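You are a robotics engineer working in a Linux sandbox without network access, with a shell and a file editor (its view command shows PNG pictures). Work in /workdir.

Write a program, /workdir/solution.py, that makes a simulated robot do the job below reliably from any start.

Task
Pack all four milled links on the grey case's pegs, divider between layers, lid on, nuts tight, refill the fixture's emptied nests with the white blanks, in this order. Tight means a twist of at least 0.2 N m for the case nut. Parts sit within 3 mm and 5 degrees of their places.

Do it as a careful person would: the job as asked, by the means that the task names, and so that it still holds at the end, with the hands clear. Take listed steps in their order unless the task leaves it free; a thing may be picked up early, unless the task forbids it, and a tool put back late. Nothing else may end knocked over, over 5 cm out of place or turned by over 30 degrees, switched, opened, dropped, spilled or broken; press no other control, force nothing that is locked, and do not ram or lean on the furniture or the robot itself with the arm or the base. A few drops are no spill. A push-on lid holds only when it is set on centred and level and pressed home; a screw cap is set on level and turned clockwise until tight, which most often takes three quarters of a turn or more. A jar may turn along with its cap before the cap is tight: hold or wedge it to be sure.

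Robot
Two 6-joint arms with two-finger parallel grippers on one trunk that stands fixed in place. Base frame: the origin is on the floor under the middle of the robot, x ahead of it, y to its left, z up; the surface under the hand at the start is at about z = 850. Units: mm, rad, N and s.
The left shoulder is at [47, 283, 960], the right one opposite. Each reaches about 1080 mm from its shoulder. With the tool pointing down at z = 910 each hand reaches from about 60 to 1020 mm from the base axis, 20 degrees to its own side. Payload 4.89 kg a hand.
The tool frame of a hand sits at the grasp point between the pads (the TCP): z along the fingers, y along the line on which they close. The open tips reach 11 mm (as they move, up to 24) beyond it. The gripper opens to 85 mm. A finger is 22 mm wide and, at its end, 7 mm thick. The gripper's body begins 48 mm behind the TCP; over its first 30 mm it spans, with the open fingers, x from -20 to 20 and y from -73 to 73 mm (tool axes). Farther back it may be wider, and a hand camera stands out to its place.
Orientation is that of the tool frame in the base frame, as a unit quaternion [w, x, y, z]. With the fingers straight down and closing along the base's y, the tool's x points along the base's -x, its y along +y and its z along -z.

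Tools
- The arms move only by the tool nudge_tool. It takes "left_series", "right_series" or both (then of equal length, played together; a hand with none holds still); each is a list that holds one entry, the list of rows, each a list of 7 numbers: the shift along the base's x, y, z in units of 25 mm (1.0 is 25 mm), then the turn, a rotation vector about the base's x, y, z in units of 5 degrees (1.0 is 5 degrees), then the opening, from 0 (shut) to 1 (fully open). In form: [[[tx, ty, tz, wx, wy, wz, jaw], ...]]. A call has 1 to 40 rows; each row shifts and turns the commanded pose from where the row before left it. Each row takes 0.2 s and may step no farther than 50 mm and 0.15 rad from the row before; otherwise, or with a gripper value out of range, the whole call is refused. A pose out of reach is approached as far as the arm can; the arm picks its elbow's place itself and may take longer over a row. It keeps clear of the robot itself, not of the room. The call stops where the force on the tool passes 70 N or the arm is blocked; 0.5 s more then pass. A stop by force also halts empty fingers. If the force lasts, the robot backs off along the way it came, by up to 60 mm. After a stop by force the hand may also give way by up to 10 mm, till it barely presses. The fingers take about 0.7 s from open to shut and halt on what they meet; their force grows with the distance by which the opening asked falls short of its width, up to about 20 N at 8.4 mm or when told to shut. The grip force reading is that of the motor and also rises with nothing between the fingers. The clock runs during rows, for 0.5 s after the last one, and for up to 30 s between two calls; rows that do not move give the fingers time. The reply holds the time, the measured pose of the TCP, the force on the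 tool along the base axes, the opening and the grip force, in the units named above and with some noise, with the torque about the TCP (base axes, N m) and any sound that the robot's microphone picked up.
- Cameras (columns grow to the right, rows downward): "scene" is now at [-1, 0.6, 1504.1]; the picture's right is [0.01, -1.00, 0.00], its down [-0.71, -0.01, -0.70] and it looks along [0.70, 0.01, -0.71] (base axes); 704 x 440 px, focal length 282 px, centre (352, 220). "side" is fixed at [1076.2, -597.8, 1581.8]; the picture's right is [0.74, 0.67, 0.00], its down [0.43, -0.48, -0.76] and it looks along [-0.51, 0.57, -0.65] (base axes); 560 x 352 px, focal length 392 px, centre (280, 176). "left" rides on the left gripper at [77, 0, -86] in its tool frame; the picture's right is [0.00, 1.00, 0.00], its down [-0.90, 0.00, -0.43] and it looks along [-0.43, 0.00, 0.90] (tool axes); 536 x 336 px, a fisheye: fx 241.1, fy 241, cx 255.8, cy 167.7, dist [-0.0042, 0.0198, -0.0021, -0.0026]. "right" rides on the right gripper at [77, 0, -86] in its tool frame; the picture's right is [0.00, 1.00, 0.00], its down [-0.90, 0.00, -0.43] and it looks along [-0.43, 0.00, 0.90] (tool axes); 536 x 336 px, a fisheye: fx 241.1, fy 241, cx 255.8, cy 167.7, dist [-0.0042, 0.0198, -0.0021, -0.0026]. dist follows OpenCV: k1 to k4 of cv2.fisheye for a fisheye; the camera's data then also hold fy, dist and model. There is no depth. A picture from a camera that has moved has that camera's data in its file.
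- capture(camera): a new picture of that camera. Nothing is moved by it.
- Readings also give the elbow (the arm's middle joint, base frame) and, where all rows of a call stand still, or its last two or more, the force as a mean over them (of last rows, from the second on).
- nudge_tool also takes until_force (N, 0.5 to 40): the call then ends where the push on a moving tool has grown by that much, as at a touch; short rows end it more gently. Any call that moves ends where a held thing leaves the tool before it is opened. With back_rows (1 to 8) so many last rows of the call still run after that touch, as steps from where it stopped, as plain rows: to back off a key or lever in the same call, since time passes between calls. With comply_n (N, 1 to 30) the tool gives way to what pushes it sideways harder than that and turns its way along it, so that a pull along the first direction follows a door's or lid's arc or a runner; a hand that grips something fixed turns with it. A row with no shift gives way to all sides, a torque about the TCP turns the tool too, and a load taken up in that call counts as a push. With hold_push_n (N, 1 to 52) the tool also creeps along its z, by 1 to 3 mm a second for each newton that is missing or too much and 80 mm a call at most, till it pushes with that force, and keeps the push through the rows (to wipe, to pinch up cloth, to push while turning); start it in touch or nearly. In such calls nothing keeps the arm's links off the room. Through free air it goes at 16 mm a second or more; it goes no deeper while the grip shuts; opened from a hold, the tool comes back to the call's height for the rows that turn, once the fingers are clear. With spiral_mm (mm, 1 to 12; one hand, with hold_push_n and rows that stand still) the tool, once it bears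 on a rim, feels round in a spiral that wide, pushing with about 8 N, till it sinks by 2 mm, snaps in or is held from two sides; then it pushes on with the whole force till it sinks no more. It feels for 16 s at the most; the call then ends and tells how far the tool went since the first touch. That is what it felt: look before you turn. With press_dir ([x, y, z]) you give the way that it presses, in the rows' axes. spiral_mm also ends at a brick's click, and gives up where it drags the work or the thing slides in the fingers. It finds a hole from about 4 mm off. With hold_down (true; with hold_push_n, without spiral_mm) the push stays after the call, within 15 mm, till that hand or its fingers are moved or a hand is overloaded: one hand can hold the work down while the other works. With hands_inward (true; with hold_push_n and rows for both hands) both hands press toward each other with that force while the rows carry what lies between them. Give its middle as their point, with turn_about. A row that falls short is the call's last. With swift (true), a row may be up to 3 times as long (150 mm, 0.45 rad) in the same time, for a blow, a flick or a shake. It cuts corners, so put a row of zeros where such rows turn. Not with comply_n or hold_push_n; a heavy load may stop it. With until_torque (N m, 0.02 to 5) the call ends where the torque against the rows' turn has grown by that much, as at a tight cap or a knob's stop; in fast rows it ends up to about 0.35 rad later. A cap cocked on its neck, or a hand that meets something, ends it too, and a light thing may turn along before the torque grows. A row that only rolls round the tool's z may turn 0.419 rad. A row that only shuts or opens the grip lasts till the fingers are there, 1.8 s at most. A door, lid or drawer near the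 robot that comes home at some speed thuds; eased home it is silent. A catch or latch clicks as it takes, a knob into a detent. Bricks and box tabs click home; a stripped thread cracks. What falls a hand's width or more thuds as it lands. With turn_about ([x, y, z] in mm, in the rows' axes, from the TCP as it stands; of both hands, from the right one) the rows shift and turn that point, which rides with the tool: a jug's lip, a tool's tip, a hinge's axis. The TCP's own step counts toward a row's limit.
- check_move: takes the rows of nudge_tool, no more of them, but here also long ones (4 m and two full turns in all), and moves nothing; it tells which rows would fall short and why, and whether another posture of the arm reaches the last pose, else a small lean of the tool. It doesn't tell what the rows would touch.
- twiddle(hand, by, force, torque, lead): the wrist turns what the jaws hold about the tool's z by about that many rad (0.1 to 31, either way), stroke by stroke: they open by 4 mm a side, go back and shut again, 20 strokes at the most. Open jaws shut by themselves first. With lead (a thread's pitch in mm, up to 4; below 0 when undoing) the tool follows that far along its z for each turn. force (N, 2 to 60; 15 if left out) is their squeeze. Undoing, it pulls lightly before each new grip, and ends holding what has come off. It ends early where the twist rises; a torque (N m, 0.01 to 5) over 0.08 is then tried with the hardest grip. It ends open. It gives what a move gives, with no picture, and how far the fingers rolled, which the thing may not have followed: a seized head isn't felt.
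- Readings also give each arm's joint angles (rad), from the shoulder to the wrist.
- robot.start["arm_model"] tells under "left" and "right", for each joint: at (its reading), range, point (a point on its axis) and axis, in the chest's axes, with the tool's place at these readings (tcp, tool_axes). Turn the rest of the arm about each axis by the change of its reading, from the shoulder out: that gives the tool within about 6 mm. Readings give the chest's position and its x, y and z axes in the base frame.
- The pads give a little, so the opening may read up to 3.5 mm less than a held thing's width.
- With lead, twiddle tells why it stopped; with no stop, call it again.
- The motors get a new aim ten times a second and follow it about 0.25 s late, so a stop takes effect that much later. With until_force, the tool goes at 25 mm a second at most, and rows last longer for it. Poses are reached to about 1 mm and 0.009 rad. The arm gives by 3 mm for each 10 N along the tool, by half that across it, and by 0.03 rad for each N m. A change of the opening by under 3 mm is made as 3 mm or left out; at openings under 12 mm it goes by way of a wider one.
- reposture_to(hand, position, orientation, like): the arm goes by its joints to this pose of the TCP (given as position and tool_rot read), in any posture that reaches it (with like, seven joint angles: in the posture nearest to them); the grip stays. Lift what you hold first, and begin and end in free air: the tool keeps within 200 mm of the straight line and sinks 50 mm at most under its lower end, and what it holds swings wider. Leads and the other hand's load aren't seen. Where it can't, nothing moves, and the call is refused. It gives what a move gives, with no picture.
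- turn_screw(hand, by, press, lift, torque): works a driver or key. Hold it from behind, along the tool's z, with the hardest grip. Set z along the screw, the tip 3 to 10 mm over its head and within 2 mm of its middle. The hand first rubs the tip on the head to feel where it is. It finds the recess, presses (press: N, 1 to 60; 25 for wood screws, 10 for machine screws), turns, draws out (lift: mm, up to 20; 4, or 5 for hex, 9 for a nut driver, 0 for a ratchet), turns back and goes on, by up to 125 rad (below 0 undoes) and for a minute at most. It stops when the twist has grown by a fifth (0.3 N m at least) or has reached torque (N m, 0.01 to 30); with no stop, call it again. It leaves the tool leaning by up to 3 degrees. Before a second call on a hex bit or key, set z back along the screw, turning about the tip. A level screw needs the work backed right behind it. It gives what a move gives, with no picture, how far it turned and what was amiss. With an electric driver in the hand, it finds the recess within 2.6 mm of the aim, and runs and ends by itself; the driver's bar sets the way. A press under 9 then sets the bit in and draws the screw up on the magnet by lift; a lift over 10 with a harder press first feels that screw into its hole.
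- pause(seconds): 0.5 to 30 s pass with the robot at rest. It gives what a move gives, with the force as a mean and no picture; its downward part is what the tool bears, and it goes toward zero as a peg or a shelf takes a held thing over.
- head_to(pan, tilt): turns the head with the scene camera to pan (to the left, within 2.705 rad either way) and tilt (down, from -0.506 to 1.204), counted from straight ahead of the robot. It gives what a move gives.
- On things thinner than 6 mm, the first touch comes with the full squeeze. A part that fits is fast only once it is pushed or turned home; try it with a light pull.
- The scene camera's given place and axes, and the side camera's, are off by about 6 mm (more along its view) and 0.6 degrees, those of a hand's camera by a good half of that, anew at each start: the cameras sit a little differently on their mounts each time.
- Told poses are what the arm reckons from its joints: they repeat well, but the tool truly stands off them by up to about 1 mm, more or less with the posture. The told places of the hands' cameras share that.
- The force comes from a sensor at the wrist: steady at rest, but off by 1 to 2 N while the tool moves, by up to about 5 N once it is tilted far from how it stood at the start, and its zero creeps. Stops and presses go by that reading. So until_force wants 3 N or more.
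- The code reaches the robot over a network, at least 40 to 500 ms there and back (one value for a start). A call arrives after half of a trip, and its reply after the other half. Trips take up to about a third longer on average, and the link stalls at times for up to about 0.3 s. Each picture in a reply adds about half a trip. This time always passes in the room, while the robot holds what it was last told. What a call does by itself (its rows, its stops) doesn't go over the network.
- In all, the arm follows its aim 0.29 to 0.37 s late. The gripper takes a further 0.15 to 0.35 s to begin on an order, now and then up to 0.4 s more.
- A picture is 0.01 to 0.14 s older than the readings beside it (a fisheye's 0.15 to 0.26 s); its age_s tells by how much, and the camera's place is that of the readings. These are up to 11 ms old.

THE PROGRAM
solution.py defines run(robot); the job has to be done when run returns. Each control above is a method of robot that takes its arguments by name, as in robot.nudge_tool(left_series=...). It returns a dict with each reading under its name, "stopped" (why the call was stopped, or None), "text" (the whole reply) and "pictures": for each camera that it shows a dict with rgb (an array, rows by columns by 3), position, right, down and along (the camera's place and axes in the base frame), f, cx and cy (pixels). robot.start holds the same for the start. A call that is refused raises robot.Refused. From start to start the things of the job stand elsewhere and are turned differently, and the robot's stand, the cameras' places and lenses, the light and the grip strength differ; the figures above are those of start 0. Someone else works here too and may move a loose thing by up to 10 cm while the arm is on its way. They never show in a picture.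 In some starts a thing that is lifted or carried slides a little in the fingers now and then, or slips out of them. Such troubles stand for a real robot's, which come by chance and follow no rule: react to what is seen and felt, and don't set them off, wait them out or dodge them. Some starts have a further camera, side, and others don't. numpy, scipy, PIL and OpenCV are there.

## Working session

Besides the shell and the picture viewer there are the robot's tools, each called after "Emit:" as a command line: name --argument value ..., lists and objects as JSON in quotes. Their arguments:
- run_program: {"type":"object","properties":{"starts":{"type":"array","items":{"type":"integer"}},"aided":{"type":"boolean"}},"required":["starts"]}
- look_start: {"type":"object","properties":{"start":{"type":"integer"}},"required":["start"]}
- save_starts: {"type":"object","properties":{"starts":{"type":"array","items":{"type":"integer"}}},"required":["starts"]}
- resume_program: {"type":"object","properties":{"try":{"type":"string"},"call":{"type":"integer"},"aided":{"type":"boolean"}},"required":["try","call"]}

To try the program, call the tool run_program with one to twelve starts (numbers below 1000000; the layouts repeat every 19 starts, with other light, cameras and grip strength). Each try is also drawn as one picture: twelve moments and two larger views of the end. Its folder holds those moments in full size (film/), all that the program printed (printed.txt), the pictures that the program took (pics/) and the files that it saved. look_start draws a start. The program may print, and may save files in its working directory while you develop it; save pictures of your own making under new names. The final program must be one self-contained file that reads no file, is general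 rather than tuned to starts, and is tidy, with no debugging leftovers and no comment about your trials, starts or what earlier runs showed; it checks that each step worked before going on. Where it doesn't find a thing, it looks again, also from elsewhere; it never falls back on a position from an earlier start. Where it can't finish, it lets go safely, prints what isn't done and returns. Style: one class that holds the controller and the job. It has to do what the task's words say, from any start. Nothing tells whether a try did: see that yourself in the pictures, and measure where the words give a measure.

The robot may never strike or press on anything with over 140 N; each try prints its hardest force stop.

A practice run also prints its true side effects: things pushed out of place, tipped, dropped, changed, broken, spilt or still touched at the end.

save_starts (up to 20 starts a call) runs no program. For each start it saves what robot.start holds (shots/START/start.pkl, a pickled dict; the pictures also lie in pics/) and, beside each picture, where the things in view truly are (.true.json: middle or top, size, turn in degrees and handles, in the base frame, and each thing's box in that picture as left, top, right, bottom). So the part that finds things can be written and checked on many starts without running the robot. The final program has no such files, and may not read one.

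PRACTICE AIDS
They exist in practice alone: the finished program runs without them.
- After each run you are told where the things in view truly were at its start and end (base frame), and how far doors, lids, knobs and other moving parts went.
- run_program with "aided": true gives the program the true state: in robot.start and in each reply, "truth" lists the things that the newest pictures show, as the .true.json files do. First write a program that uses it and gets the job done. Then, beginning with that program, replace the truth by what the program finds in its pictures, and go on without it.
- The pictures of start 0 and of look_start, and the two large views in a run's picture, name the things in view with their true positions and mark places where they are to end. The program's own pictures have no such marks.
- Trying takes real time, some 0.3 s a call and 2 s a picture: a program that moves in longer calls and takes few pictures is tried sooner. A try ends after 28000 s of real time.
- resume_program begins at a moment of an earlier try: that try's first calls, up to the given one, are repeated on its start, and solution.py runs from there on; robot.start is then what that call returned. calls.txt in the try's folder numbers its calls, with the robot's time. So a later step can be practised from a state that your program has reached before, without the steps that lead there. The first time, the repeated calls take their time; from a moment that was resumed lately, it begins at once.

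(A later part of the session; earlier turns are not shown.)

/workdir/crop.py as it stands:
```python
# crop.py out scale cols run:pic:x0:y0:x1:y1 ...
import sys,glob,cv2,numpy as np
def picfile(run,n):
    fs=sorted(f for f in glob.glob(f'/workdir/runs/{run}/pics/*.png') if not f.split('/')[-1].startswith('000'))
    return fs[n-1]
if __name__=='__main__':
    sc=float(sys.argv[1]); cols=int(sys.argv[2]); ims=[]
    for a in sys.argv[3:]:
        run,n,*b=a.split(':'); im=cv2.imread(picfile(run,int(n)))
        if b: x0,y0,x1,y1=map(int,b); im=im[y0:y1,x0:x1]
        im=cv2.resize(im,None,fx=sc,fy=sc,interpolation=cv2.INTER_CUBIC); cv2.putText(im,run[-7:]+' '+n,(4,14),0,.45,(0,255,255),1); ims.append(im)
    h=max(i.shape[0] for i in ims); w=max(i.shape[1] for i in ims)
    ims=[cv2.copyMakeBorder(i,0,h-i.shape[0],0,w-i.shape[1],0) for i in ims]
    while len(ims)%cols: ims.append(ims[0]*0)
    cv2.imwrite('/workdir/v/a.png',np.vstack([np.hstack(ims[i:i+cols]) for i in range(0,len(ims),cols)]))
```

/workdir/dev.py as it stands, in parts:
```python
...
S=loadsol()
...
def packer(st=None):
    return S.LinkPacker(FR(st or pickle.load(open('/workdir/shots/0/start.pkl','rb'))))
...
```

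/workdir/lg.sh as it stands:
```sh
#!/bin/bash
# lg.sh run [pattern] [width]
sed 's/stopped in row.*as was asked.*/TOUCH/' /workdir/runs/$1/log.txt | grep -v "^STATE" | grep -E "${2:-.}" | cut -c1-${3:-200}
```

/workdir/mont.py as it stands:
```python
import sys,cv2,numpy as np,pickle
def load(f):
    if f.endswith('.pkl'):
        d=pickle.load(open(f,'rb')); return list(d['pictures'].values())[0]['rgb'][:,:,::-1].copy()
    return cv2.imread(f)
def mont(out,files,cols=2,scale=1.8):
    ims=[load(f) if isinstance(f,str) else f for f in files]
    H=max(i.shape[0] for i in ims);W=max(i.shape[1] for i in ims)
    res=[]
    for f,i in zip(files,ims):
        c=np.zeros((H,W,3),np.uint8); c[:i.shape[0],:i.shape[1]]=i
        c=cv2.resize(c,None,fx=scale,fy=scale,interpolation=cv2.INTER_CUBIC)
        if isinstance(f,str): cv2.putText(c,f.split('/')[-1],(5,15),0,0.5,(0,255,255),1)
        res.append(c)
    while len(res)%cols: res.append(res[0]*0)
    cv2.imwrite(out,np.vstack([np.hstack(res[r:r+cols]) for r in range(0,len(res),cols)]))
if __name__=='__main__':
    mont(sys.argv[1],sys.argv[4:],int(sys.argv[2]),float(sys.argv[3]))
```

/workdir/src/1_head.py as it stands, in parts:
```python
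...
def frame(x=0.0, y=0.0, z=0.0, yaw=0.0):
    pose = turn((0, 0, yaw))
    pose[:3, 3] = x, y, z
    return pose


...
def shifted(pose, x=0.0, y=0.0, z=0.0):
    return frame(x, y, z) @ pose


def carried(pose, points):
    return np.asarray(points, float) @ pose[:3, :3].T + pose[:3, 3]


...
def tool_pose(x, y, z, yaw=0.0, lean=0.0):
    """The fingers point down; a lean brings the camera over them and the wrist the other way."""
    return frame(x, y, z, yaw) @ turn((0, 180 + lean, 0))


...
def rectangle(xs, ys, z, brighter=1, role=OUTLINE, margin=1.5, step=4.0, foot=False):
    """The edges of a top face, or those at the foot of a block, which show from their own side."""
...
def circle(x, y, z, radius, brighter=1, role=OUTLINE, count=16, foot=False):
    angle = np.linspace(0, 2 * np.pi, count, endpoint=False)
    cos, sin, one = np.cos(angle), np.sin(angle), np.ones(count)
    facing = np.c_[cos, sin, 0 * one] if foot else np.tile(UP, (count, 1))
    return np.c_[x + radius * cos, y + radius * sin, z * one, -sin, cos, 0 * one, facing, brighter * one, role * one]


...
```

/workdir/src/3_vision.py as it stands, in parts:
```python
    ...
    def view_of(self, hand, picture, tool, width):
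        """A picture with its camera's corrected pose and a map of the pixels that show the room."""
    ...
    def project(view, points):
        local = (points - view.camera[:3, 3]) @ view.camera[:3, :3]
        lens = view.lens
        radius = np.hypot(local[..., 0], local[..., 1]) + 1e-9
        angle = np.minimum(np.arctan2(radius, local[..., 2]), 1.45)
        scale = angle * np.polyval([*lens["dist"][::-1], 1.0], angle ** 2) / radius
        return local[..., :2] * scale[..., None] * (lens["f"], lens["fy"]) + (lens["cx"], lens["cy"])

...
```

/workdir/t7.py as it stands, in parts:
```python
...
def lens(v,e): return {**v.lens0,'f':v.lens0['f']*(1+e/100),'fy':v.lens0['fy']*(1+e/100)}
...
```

View /workdir/v/a.png

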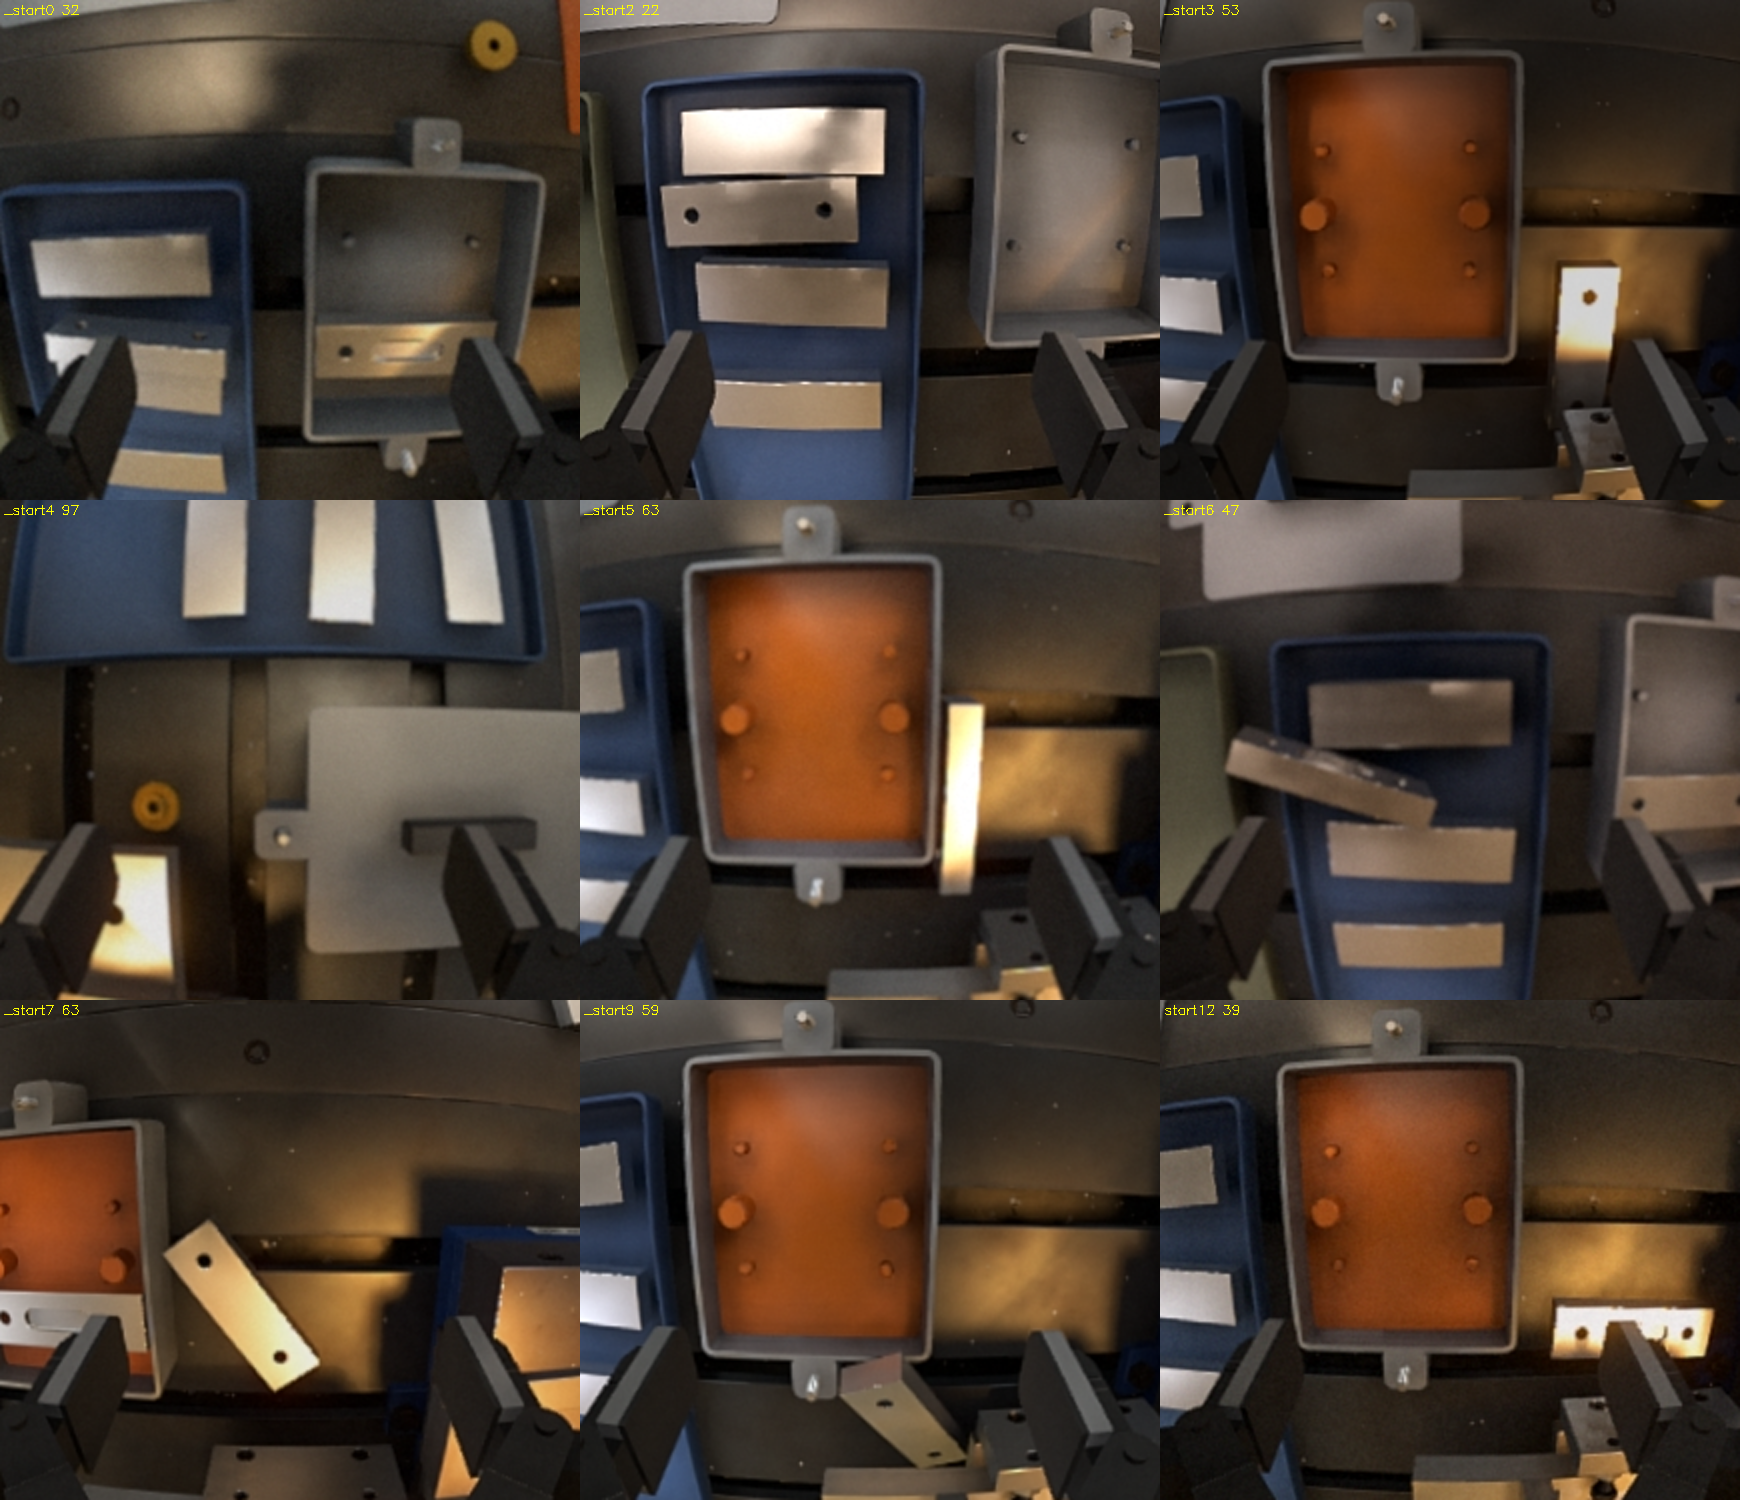

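```bash
cd /workdir; python3 -c "
import mont
mont.mont('/workdir/v/a.png',['start0/pics/000_scene.png','start0/pics/000_side.png']+[__import__('crop').picfile('014_start11',n) for n in (1,2)],2,1.35)"; ./lg.sh 014_start11 picture | head -22
```

```text
   picture 1 right (489.7 -200.4 1079.5 y-0.01 t10.10) 85.1 t 5.0
   picture 2 left (490.7 200.0 1079.4 y0.11 t10.10) 85.1 t 10.5
   picture 3 right (469.5 -233.6 976.0 y0.11 t0.16) 85.1 t 16.9
   picture 4 right (525.7 -112.0 953.0 y0.19 t24.96) 85.1 t 20.6
   picture 5 right (525.7 -352.1 953.7 y-0.09 t25.18) 85.1 t 24.6
   picture 6 right (500.2 -196.1 939.6 y79.87 t28.18) 85.1 t 29.7
   picture 7 right (532.3 -227.5 1059.0 y0.06 t25.18) 85.1 t 35.0
   picture 8 right (500.2 -269.9 941.7 y-80.02 t28.01) 85.1 t 39.1
   picture 9 right (464.0 -224.5 974.9 y-0.23 t0.11) 85.1 t 44.4
   picture 10 right (526.1 -112.3 953.1 y0.34 t25.07) 85.1 t 48.0
   picture 11 right (525.2 -352.1 954.0 y0.22 t24.96) 85.1 t 51.9
   picture 12 right (500.8 -196.2 940.4 y79.73 t27.93) 85.1 t 56.9
   picture 13 right (532.5 -228.1 1057.8 y-0.02 t24.82) 85.1 t 62.1
   picture 14 right (500.8 -268.4 942.0 y-79.87 t28.02) 85.1 t 66.2
   picture 15 left (492.0 114.7 975.9 y0.11 t0.16) 85.1 t 75.5
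   picture 16 left (549.8 234.4 953.3 y-0.36 t25.07) 85.1 t 78.9
   picture 17 left (548.5 -5.4 955.0 y0.16 t25.07) 85.1 t 82.8
   picture 18 left (526.8 78.2 942.4 y-80.04 t27.94) 85.1 t 87.8
   picture 19 left (547.9 121.0 1060.1 y-0.05 t24.82) 85.1 t 93.0
   picture 20 left (523.2 149.7 943.1 y79.95 t27.84) 85.1 t 97.0
   picture 21 right (690.0 -379.8 1079.4 y-0.11 t9.98) 85.1 t 105.3
   picture 22 left (759.6 32.8 1078.9 y89.92 t25.66) 85.1 t 112.6
```

View /workdir/v/a.png

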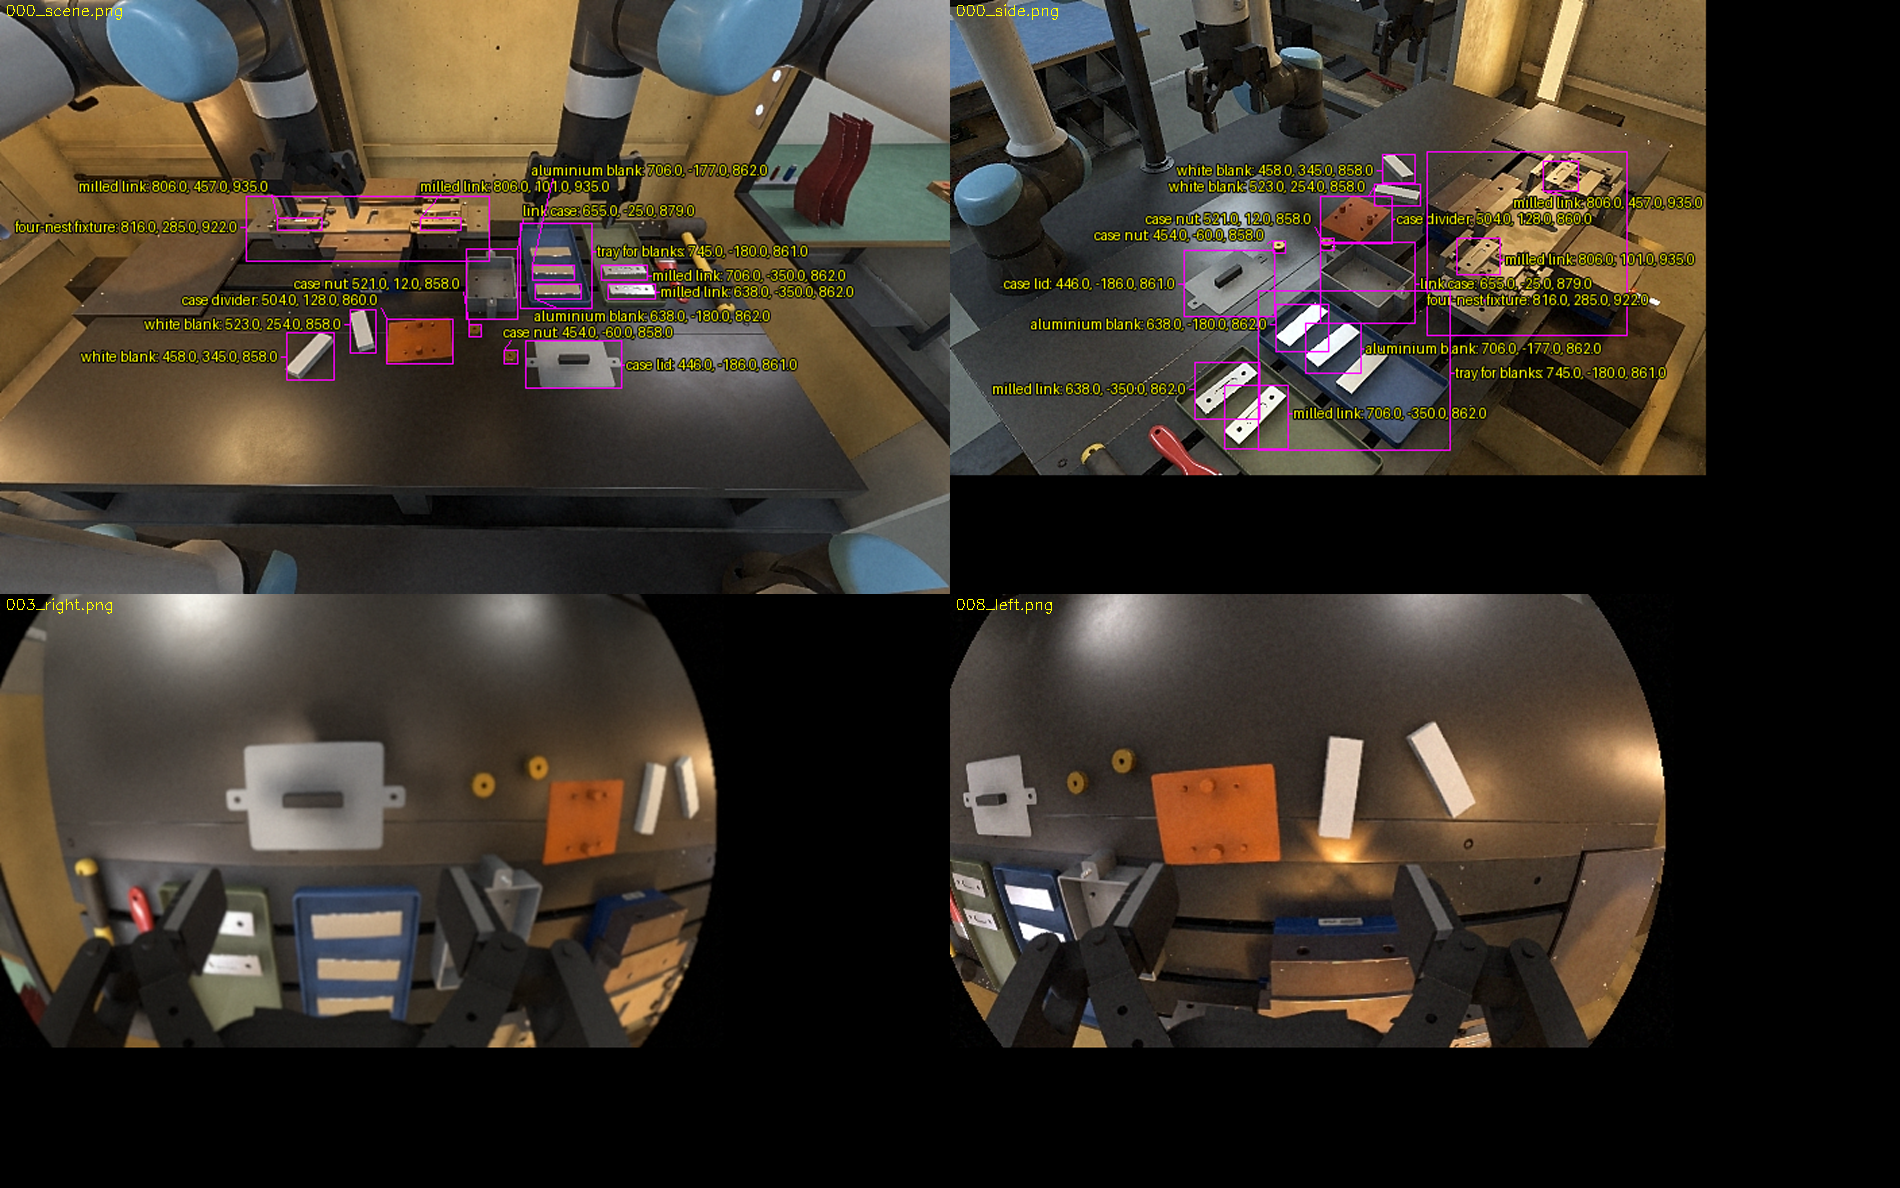

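```bash
cd /workdir; cat > rv.py <<'E'
# views of a run as the program saw them
from dev import *
import crop,re
def logged(run):
    return {int(m[1]):(m[2],[float(m[i]) for i in range(3,8)],float(m[8])) for m in re.finditer(r'picture (\d+) (\w+) \((\S+) (\S+) (\S+) y(\S+) t(\S+)\) (\S+)',open(f'/workdir/runs/{run}/log.txt').read())}
def state(run,n=None):
    fs=sorted(glob.glob(f'/workdir/runs/{run}/state*.pkl'),key=lambda f:int(re.findall(r'state(\d+)',f)[0]))
    P=packer(); st=pickle.load(open(fs[-1] if n is None else f'/workdir/runs/{run}/state{n}.pkl','rb')); st.pop('call'); vars(P).update(st); return P
def view(P,run,n):
    hand,p,w=logged(run)[n]; f=crop.picfile(run,n)
    pic=json.load(open(f[:-4]+'.json')); pic['rgb']=cv2.imread(f)[:,:,::-1].copy(); pic['dist']=np.array(pic['dist'])
    told=np.eye(4); told[:3,:3]=np.array([pic['right'],pic['down'],pic['along']]).T; told[:3,3]=pic['position']
    tool=told@np.linalg.inv(S.CAMERA_MOUNT)
    up=tool[:3,:3]@[1,0,0]; lean=np.degrees(np.arcsin(up[2]))
    tool=S.tool_pose(*p[:3],p[3],np.sign(lean)*p[4] if p[4]>1 else 0) if abs(abs(lean)-p[4])<2 else S.shifted(tool,*(np.array(p[:3])-tool[:3,3]))
    return P.view_of(hand,pic,tool,w)
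E
cat > t9.py <<'E'
from rv import *
ims=[]
def circ(P,v,T,cs,sc=7,half=32):
    c=P.project(v,S.carried(T,(0,0,10))).astype(int); x0,y0=c-half
    im=cv2.resize(v.lens['rgb'][y0:y0+2*half,x0:x0+2*half,::-1],None,fx=sc,fy=sc,interpolation=cv2.INTER_CUBIC)
    im=np.clip(im*1.5,0,255).astype(np.uint8)
    for (z,r),col in zip(cs,[(0,255,0),(255,0,255),(255,255,0),(0,0,255),(255,255,255)]):
        for u in P.project(v,S.carried(T,S.circle(0,0,z,r,count=24)[:,:3])): cv2.circle(im,tuple((((u-(x0,y0))*sc+(sc-1)/2)*16).astype(int)),20,col,-1,cv2.LINE_AA,4)
    return im
P=state('014_start23')
v=view(P,'014_start23',47); T=S.frame(506.4,18.3,850); ims.append(circ(P,v,T,[(16,12.9),(16,2.9),(5,12.9),(0,12.9)]))
v=view(P,'014_start23',57); T=S.frame(788,10.3,926.4); ims.append(circ(P,v,T,[(16,12.9),(16,2.9),(5,12.9),(0,12.9)]))
v=view(P,'014_start23',62); T=S.frame(551,15,850); ims.append(circ(P,v,T,[(11,12.9),(16,2.9),(16,6.5),(0,12.9)]))
v=view(P,'014_start23',58); T=S.frame(788,-24.9,902.4); ims.append(circ(P,v,T,[(16,12.9),(16,2.9),(5,12.9),(0,12.9)]))
v=view(P,'014_start23',56); T=S.frame(551,15,850); ims.append(circ(P,v,T,[(11,12.9),(16,2.9),(16,6.5),(0,12.9)]))
P=state('014_start32'); v=view(P,'014_start32',45); T=S.frame(738.7,-210,925.4); ims.append(circ(P,v,T,[(16,12.9),(16,2.9),(5,12.9),(0,12.9)]))
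import mont; mont.mont('v/a.png',ims,3,1)
E
python3 t9.py
```

```text
(no output)
```

View /workdir/v/a.png

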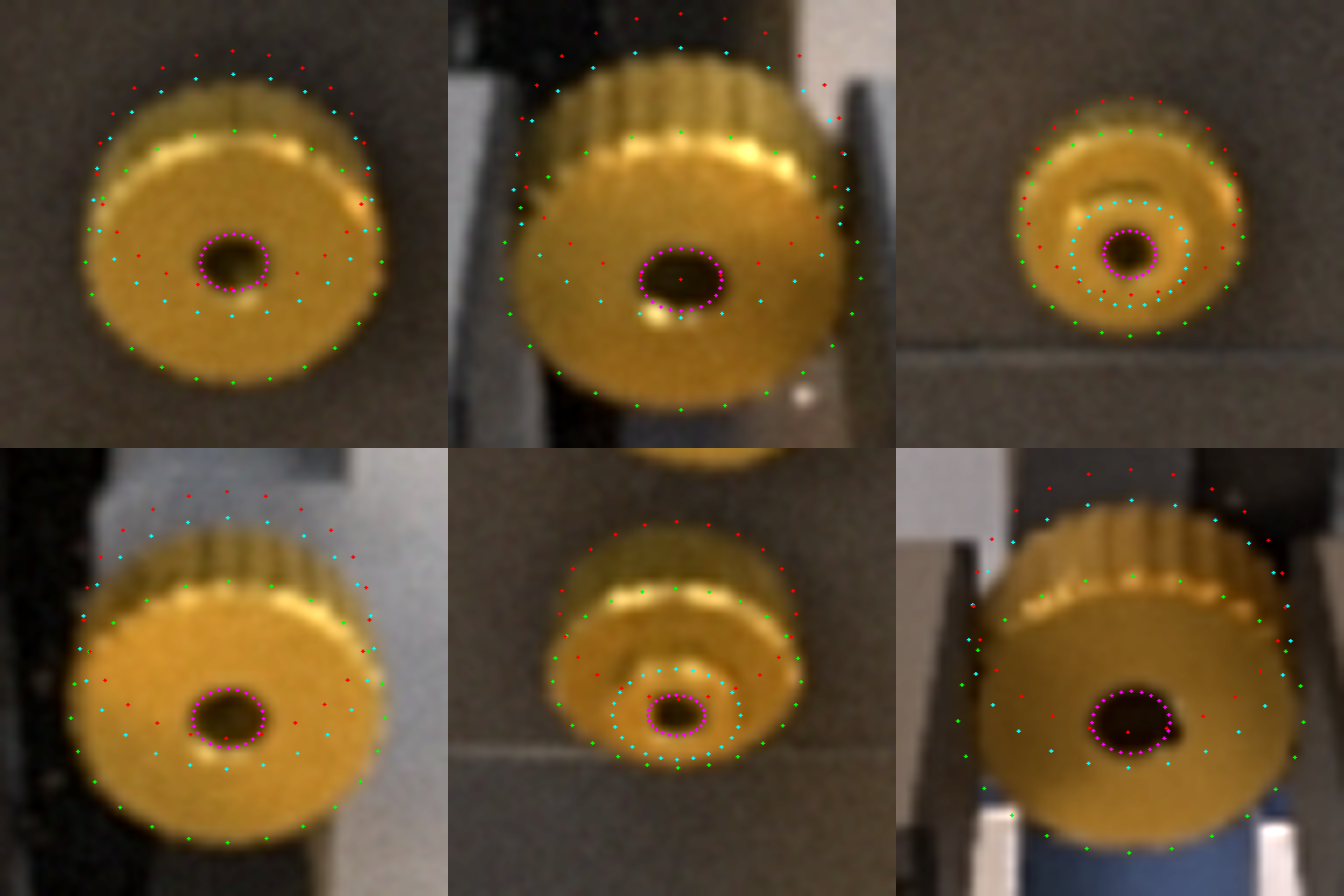

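```bash
cd /workdir; grep -h DROPPED runs/013_*/log.txt | sort | cut -c1-170; python3 - <<'E'
import json,glob
print(json.dumps(json.load(open(glob.glob('/workdir/shots/0/pics/*scene*.true.json')[0])))[:2500])
E
```

```text
DROPPED divider 0 13 (551.0 -22.8 922.0 y-106.01 t0.25) [([510.0, 1.0, 860.0], 95.0, 0)]
DROPPED divider 3 10 (603.6 69.9 924.8 y-32.09 t0.07) [([561.0, 106.0, 860.0], 131.0, 0)]
DROPPED divider 4 12 (650.6 26.8 923.8 y-38.08 t0.21) [([618.0, 49.0, 882.0], 138.0, 20)]
DROPPED divider 6 13 (714.4 -116.9 924.7 y-149.11 t0.25) [([653.0, -28.0, 881.0], 38.0, 24)]
DROPPED divider 9 12 (705.7 -24.5 925.1 y-0.13 t0.21) [([694.0, 28.0, 882.0], 180.0, 26)]
DROPPED lid 0 13 (533.3 -163.0 924.7 y-103.17 t0.20) [([505.0, -177.0, 861.0], 91.0, 0)]
DROPPED link 0 4 (715.1 25.6 966.6 y89.97 t0.15) [([792.0, 88.0, 952.0], 0.0, 3), ([627.0, -25.0, 862.0], 0.0, 0), ([685.0, -25.0, 862.0], 0.0, 0)]
DROPPED link 1 4 (734.6 -50.0 966.3 y89.86 t0.06) [([781.0, 56.0, 858.0], -2.0, 0), ([735.0, -75.0, 862.0], 0.0, 0), ([676.0, -75.0, 862.0], 0.0, 0)]
DROPPED link 1 4 (734.9 -98.7 968.1 y89.72 t0.07) [([751.0, -55.0, 866.0], 136.0, 90), ([676.0, -125.0, 862.0], 0.0, 0), ([734.0, -125.0, 862.0], 0.0, 0)]
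DROPPED link 1 4 (735.1 -50.5 966.1 y89.93 t0.04) [([819.0, -26.0, 880.0], -66.0, 153), ([676.0, -75.0, 862.0], 0.0, 0), ([734.0, -75.0, 862.0], 0.0, 0)]
DROPPED link 1 7 (631.9 -178.8 927.8 y-91.15 t0.10) [([632.0, -254.0, 880.0], -7.0, 0), ([685.0, -25.0, 862.0], 0.0, 0)]
DROPPED link 1 7 (664.2 -178.8 967.0 y-91.02 t0.14) [([658.0, -246.0, 880.0], -12.0, 2), ([706.0, -350.0, 862.0], 3.0, 0)]
DROPPED link 1 7 (682.1 -277.8 927.9 y-91.20 t0.21) [([686.0, -396.0, 876.0], -1.0, 17), ([734.0, -125.0, 862.0], 0.0, 0)]
DROPPED link 1 7 (693.6 -279.1 966.0 y-88.98 t0.26) [([638.0, -450.0, 862.0], -2.0, 0), ([703.0, -357.0, 880.0], 4.0, 0)]
DROPPED link 15 23 (655.5 -5.2 967.1 y50.52 t0.29) [([685.0, -125.0, 881.0], 0.0, 0), ([686.0, -27.0, 858.0], -54.0, 180), ([627.0, -125.0, 862.0], 1.0, 0), ([685.0, -125
DROPPED link 2 4 (784.6 -100.1 966.9 y89.76 t0.13) [([837.0, -27.0, 858.0], -90.0, 180), ([784.0, -125.0, 862.0], 0.0, 0), ([726.0, -125.0, 862.0], 0.0, 0)]
DROPPED link 2 7 (630.3 -235.8 928.2 y-90.60 t0.12) [([634.0, -327.0, 879.0], -1.0, 2), ([685.0, -125.0, 862.0], 0.0, 0)]
DROPPED link 2 7 (690.0 -136.2 965.9 y-89.10 t0.31) [([663.0, -192.0, 862.0], -179.0, 180)]
DROPPED link 2 7 (740.8 -186.2 967.4 y-88.99 t0.22) [([747.0, -248.0, 879.0], 2.0, 1)]
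DROPPED link 2 7 (771.7 -236.3 966.9 y-90.81 t0.28) [([773.0, -239.0, 874.0], 0.0, 14)]
DROPPED link 2 8 (756.5 -110.4 928.0 y-88.76 t0.21) [([784.0, 26.0, 862.0], -180.0, 180), ([763.0, -168.0, 881.0], 90.0, 95)]
DROPPED link 3 4 (685.4 -100.8 967.1 y89.82 t0.10) [([697.0, -93.0, 895.0], 0.0, 17), ([627.0, -125.0, 862.0], 1.0, 0), ([685.0, -125.0, 862.0], 0.0, 0)]
DROPPED link 4 7 (676.8 -99.7 929.6 y-90.11 t0.13) [([680.0, -194.0, 879.0], -2.0, 1), ([734.0, -75.0, 862.0], 0.0, 0)]
DROPPED link 4 7 (783.8 0.1 967.0 y-90.30 t0.16) [([906.0, 151.0, 935.0], 0.0, 0), ([770.0, -77.0, 881.0], -178.0, 156)]
DROPPED link 4 8 (636.1 -86.9 930.0 y-89.76 t0.21) [([684.0, -25.0, 862.0], 0.0, 0), ([682.0, -172.0, 870.0], -6.0, 90)]
DROPPED link 5 7 (675.9 -52.0 929.7 y-89.94 t0.15) [([678.0, -98.0, 895.0], 0.0, 21), ([734.0, -25.0, 862.0], 0.0, 0)]
DROPPED link 6 7 (683.3 -50.2 965.6 y-90.18 t0.21) [([806.0, 101.0, 935.0], 0.0, 0), ([683.0, -39.0, 883.0], 0.0, 26)]
DROPPED link 6 7 (733.8 -148.8 966.8 y-89.95 t0.19) [([856.0, 1.0, 935.0], 0.0, 0), ([733.0, -140.0, 883.0], 0.0, 26)]
DROPPED link 6 8 (727.4 -150.2 930.2 y-89.96 t0.13) [([784.0, -125.0, 862.0], 0.0, 0), ([720.0, -139.0, 883.0], 0.0, 26)]
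DROPPED nut 10 12 (787.8 -62.3 966.2 y-89.79 t0.23) [([854.0, -33.0, 858.0], -67.0, 180)]
{"time_s": 0.0, "things": [{"name": "milled link", "centre": [806.0, 101.0, 935.0], "size": [32.0, 100.0, 16.0], "yaw": 0.0, "tilt": 0, "foot_top_z": [927.0, 943.0], "box": [311, 161, 341, 170]}, {"name": "milled link", "centre": [806.0, 457.0, 935.0], "size": [32.0, 100.0, 16.0], "yaw": 0.0, "tilt": 0, "foot_top_z": [927.0, 943.0], "box": [205, 161, 238, 170]}, {"name": "milled link", "centre": [638.0, -350.0, 862.0], "size": [32.0, 100.0, 16.0], "yaw": -2.0, "tilt": 0, "foot_top_z": [854.0, 870.0], "box": [450, 210, 485, 221]}, {"name": "milled link", "centre": [706.0, -350.0, 862.0], "size": [32.0, 100.0, 16.0], "yaw": 3.0, "tilt": 0, "foot_top_z": [854.0, 870.0], "box": [445, 196, 479, 207]}, {"name": "case divider", "centre": [504.0, 128.0, 860.0], "size": [134.0, 104.0, 20.0], "yaw": 97.0, "tilt": 0, "foot_top_z": [850.0, 870.0], "box": [286, 236, 335, 269]}, {"name": "case lid", "centre": [446.0, -186.0, 861.0], "size": [188.0, 112.0, 22.0], "yaw": -90.0, "tilt": 0, "foot_top_z": [850.0, 872.0], "box": [389, 252, 460, 287]}, {"name": "case nut", "centre": [454.0, -60.0, 858.0], "size": [26.0, 26.0, 16.0], "yaw": -12.0, "tilt": 0, "foot_top_z": [850.0, 866.0], "box": [373, 259, 383, 269]}, {"name": "case nut", "centre": [521.0, 12.0, 858.0], "size": [26.0, 26.0, 16.0], "yaw": -14.0, "tilt": 0, "foot_top_z": [850.0, 866.0], "box": [347, 240, 356, 249]}, {"name": "white blank", "centre": [523.0, 254.0, 858.0], "size": [32.0, 100.0, 16.0], "yaw": -67.0, "tilt": 0, "foot_top_z": [850.0, 866.0], "box": [259, 229, 278, 261]}, {"name": "white blank", "centre": [458.0, 345.0, 858.0], "size": [32.0, 100.0, 16.0], "yaw": 66.0, "tilt": 0, "foot_top_z": [850.0, 866.0], "box": [212, 246, 247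, 281]}, {"name": "aluminium blank", "centre": [638.0, -180.0, 862.0], "size": [32.0, 100.0, 16.0], "yaw": 2.0, "tilt": 0, "foot_top_z": [854.0, 870.0], "box": [396, 210, 430, 221]}, {"name": "link case", "centre": [655.0, -25.0, 879.0], "size": [186.0, 112.0, 59.0], "yaw": 0.0, "tilt": 0, "foot_top_z": [850.0, 909.0], "box": [345, 184, 383, 236]}, {"name": "four-nest fixture", "centre": [816.0, 285.0, 922.0], "size": [216.0, 610.0, 57.0], "yaw": 0.0, "tilt": 0, "foot_top_z": [894.0, 951.0], "box": [182, 145, 362, 193]}, {"name": "aluminium blank", "centre": [706.0, -177.0, 862.0], "size": [32.0, 100.0, 16.0], "yaw": -3.0, "tilt": 0, "foot_top_z": [854.0, 870.0], "box": [394, 196, 425, 207]}, {"name": "tray for blanks", "centre": [745.0, -180.0, 861.0], "size": [300.0, 140.0, 
```

```bash
cd /workdir; cat > t10.py <<'E'
from rv import *
P=state('014_start11'); print(P.nests['right nest'][:3,3])
N=P.nests['right nest']
ims=[]
L=logged('014_start11'); print([(n,L[n][1]) for n in L if L[n][0]=='left' and n>20][:22])
for n in (22,24,2,39):
    v=view(P,'014_start11',n); im=cv2.resize(v.lens['rgb'][:,:,::-1],None,fx=1.8,fy=1.8,interpolation=cv2.INTER_CUBIC)
    for (xs,ys) in (((-55,120),(-122,490)),((-155,120),(70,260))):
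      for z,col in ((101,(0,255,0)),(0,(255,0,255))):
        for u in P.project(v,S.carried(N,S.rectangle(xs,ys,z-77,step=6)[:,:3])): cv2.circle(im,tuple((u*1.8+.4).astype(int)),1,col,-1)
    ims.append(im)
import mont; mont.mont('v/a.png',ims,2,1)
E
python3 t10.py
```

```text
[806.87485459 100.28967442 926.81664731]
[(22, [759.6, 32.8, 1078.9, 89.92, 25.66]), (23, [648.3, -25.4, 1001.0, 0.03, 10.22]), (24, [807.4, 132.5, 1017.1, 90.03, 25.58]), (33, [495.2, 116.3, 952.4, 4.18, 25.42]), (34, [495.5, 116.5, 912.2, 4.18, 25.42]), (35, [654.8, -1.6, 959.3, 90.05, 25.4]), (36, [656.5, -2.4, 958.8, 90.43, 25.77]), (37, [658.0, -52.2, 959.5, 90.36, 27.04]), (38, [806.9, 101.0, 1000.1, 90.18, 25.4]), (39, [685.2, -0.5, 957.1, 90.26, 25.42]), (40, [685.8, -25.8, 958.0, 89.86, 25.4]), (41, [807.3, 439.0, 999.7, -89.84, 25.83]), (42, [628.0, 15.6, 957.8, 89.97, 25.58]), (43, [628.1, -8.5, 958.5, 89.61, 25.48]), (53, [458.6, 18.3, 952.5, 0.0, 0.26]), (54, [457.4, 20.0, 908.1, 0.0, 0.26]), (55, [573.9, 9.9, 953.5, 90.0, 0.36]), (56, [574.2, -25.2, 953.8, 90.08, 0.23]), (57, [574.9, -26.7, 954.8, 90.08, 0.16]), (58, [489.1, 247.8, 952.7, -4.48, 25.57]), (59, [489.2, 248.9, 907.5, -4.48, 25.57]), (60, [717.1, 100.9, 992.0, 89.78, 25.58])]
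```

View /workdir/v/a.png

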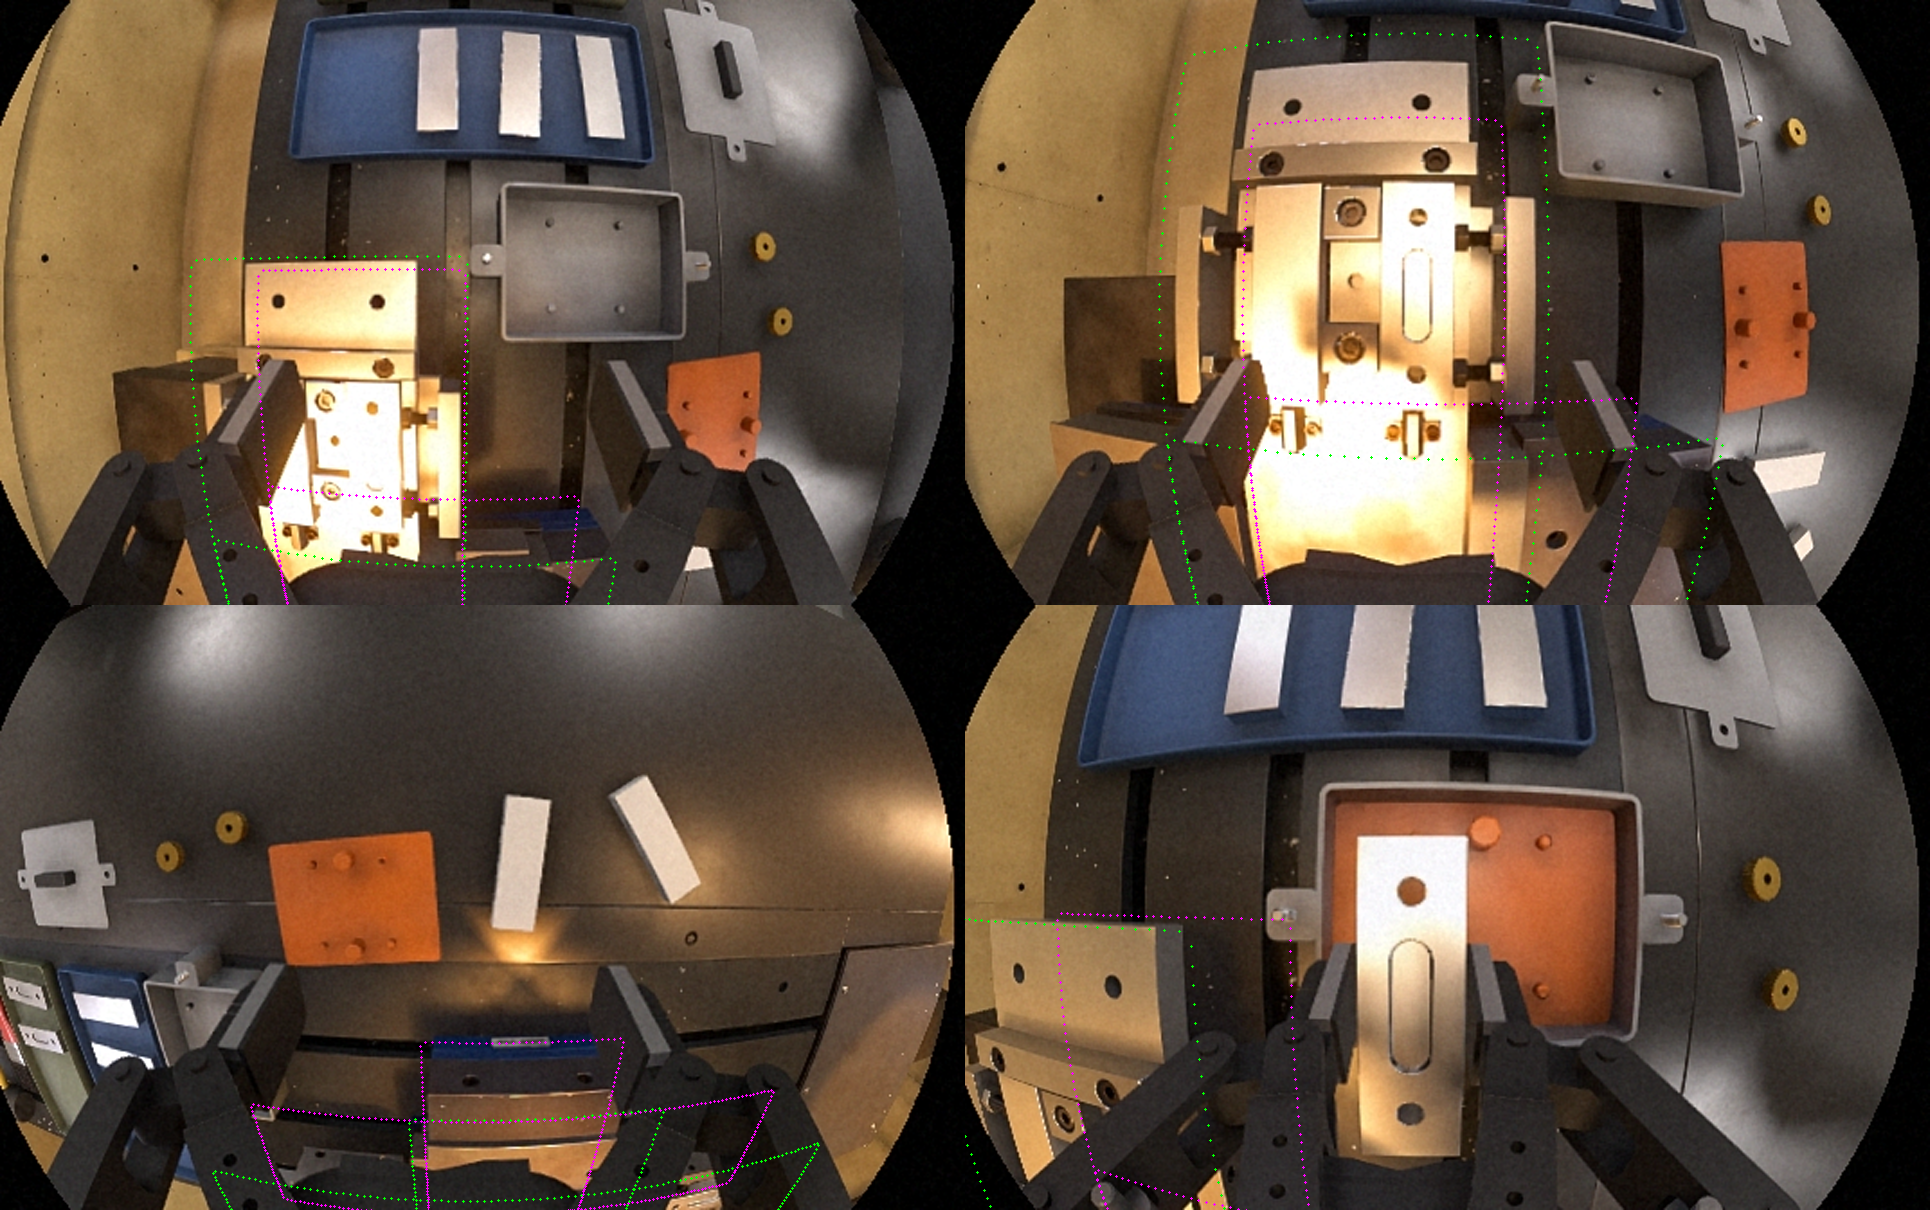

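```bash
cd /workdir; python3 - <<'E'
import glob,re,numpy as np
for f in sorted(glob.glob('runs/01[24]_*/log.txt')):
    for l in open(f):
        m=re.match(r'  held (again )?<(\w+) .*sup (\S+).*change \[(.*)\]',l)
        if m:
            c=np.array(m[4].split(),float)
            if m[2]!='nut' and (np.abs(c[:3]).max()>2 or np.abs(c[3:]).max()>2.2): print(f[5:16],m[1] or '',m[2],m[3],c)
E
cat > t11.py <<'E'
from rv import *
import mont
P=state('014_start19'); ims=[]
L=logged('014_start19')
for a,b in ((1,33),(2,34),(15,35),(16,36)):
    print(L[a],L[b])
    o,v=view(P,'014_start19',a),view(P,'014_start19',b)
    gain=np.median(v.image[v.clear]/(o.image[v.clear]+1),axis=0); print(gain)
    then=o.image*gain.astype(np.float32); near=np.ones((5,5),np.uint8)
    ex=np.maximum(v.image-cv2.dilate(then,near),cv2.erode(then,near)-v.image).max(axis=2)
    ims+=[v.lens['rgb'][:,:,::-1].copy(),cv2.cvtColor(np.clip(ex*6,0,255).astype(np.uint8),cv2.COLOR_GRAY2BGR)]
mont.mont('v/a.png',ims,2,1)
E
./lg.sh 014_start19 picture | sed -n '13,19p'; python3 t11.py
```

```text
012_start1/  lid 0.95 [ 0.02 -1.4   2.23  0.31  0.18 -0.01]
012_start15  divider 0.92 [-0.28 -1.61 -3.66 -4.91 -0.89 -0.65]
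012_start15  divider 1.00 [ 1.06  0.58  0.39 -0.02 -2.31 -0.63]
012_start15  link 0.99 [ 0.59  0.52 -4.96  1.67 -4.59  0.02]
012_start21  link 0.81 [ 0.49 -0.18 -0.99 -1.13 -2.22 -0.25]
012_start3/  link 0.76 [-0.55  0.11 -2.11 -0.07 -1.8  -0.14]
012_start3/  link 0.88 [-1.1  -0.02 -3.79 -0.75  0.14  0.23]
012_start3/  divider 0.96 [-0.18 -1.97 -3.08 -3.82  0.58  0.3 ]
012_start3/  link 1.00 [0.43 0.24 2.3  0.21 0.29 0.01]
012_start3/  link 0.96 [ 0.61  0.42  3.29  0.89 -1.72  0.13]
012_start3/  blank 1.00 [ 0.79  0.05  3.43 -0.47  0.25  0.1 ]
012_start3/  blank 1.00 [ 0.48  0.12  2.04  0.   -0.22 -0.08]
012_start3/  blank 1.00 [ 1.57 -0.    5.83 -0.51  1.37  0.02]
012_start3/  blank 1.00 [ 0.46 -0.02  2.36 -0.41  0.1  -0.15]
012_start3/  blank 1.00 [-0.13 -0.16  3.5  -0.46  0.68  0.16]
012_start3/  blank 1.00 [-0.28  0.34  2.95  1.96 -0.37 -0.46]
012_start6/  link 0.98 [ 1.43  0.05 -2.82  0.32  0.04  0.07]
012_start6/  link 0.98 [ 1.04  0.55 -3.94  0.51 -2.72 -0.07]
012_start8/  link 0.53 [-0.87 -0.48 -1.6  -1.06 -2.34  1.12]
012_start8/ again  link 0.93 [ 1.99  0.49 -7.64  0.56 -8.75 -0.01]
012_start8/  blank 1.00 [-0.02  0.19 -3.38 -0.07 -2.99 -0.05]
014_start11  divider 0.96 [ 0.94  0.3   1.14  0.64 -3.79 -0.17]
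014_start11  link 0.87 [ 0.35  0.12 -0.25  1.49 -2.43  0.43]
014_start14  divider 0.98 [-2.71  0.36  0.8   0.25  1.4   0.06]
014_start14  link 0.96 [ 1.53  0.37 -4.6   0.97 -3.81 -0.14]
014_start14  lid 0.48 [-2.63  1.49 -0.33  4.33 -2.07  0.61]
014_start14 again  lid 0.96 [ -0.43  -0.1  -10.67   0.68   0.19   0.05]
014_start14  blank 1.00 [-0.65 -0.21 -2.39  0.04  1.   -0.29]
014_start14  blank 1.00 [ 0.91  0.01 -4.55 -0.55 -4.07 -0.01]
014_start17  link 0.86 [ 0.39  0.4  -0.32 -0.22 -2.9  -0.14]
014_start18  link 0.82 [-0.52 -0.94 -2.09 -0.94 -0.84  0.17]
014_start18  link 0.85 [-0.02 -0.71 -3.41 -0.68 -1.74 -0.13]
014_start19  link 0.89 [ 0.51 -0.22 -0.01 -0.09 -2.51 -0.2 ]
014_start20  divider 0.92 [ 0.86  0.14  0.59  0.49 -3.83  0.16]
014_start23  divider 0.96 [-0.52 -0.14 -1.63 -2.58 -1.19 -0.61]
014_start25  blank 1.00 [-0.05  0.35 -2.58 -0.22 -1.41  0.01]
014_start32  link 0.81 [-0.16  0.34 -1.21 -0.47 -2.4  -0.72]
   picture 13 left (533.8 127.7 1052.6 y-0.30 t24.82) 85.1 t 68.7
   picture 14 left (510.0 161.8 935.3 y80.18 t28.03) 85.1 t 72.8
   picture 15 right (690.7 -379.7 1079.6 y0.21 t9.87) 85.1 t 81.3
   picture 16 left (759.8 32.2 1079.7 y89.90 t25.42) 85.1 t 88.7
   picture 17 left (647.1 -25.0 1003.8 y0.11 t9.87) 85.1 t 94.4
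   picture 18 left (806.6 133.1 1018.3 y89.75 t25.73) 85.1 t 100.7
   picture 19 right (638.1 -357.1 952.3 y-91.97 t25.83) 85.1 t 109.8
('right', [490.0, -200.0, 1079.2, 0.01, 9.87], 85.1) ('right', [490.5, -200.3, 1080.3, 0.02, 10.22], 85.1)
[1.0327512 1.0327426 1.0321368]
('left', [491.1, 200.2, 1078.6, -0.12, 9.87], 85.1) ('left', [489.8, 200.1, 1079.0, -0.0, 9.87], 85.1)
[0.8883871 0.8848969 0.8830834]
('right', [690.7, -379.7, 1079.6, 0.21, 9.87], 85.1) ('right', [690.0, -380.1, 1079.6, 0.03, 9.76], 85.1)
[1.0383393 1.0366398 1.0328907]
('left', [759.8, 32.2, 1079.7, 89.9, 25.42], 85.1) ('left', [759.4, 32.4, 1079.0, 90.0, 25.48], 85.1)
[0.9959992  0.99437237 0.99123734]
```

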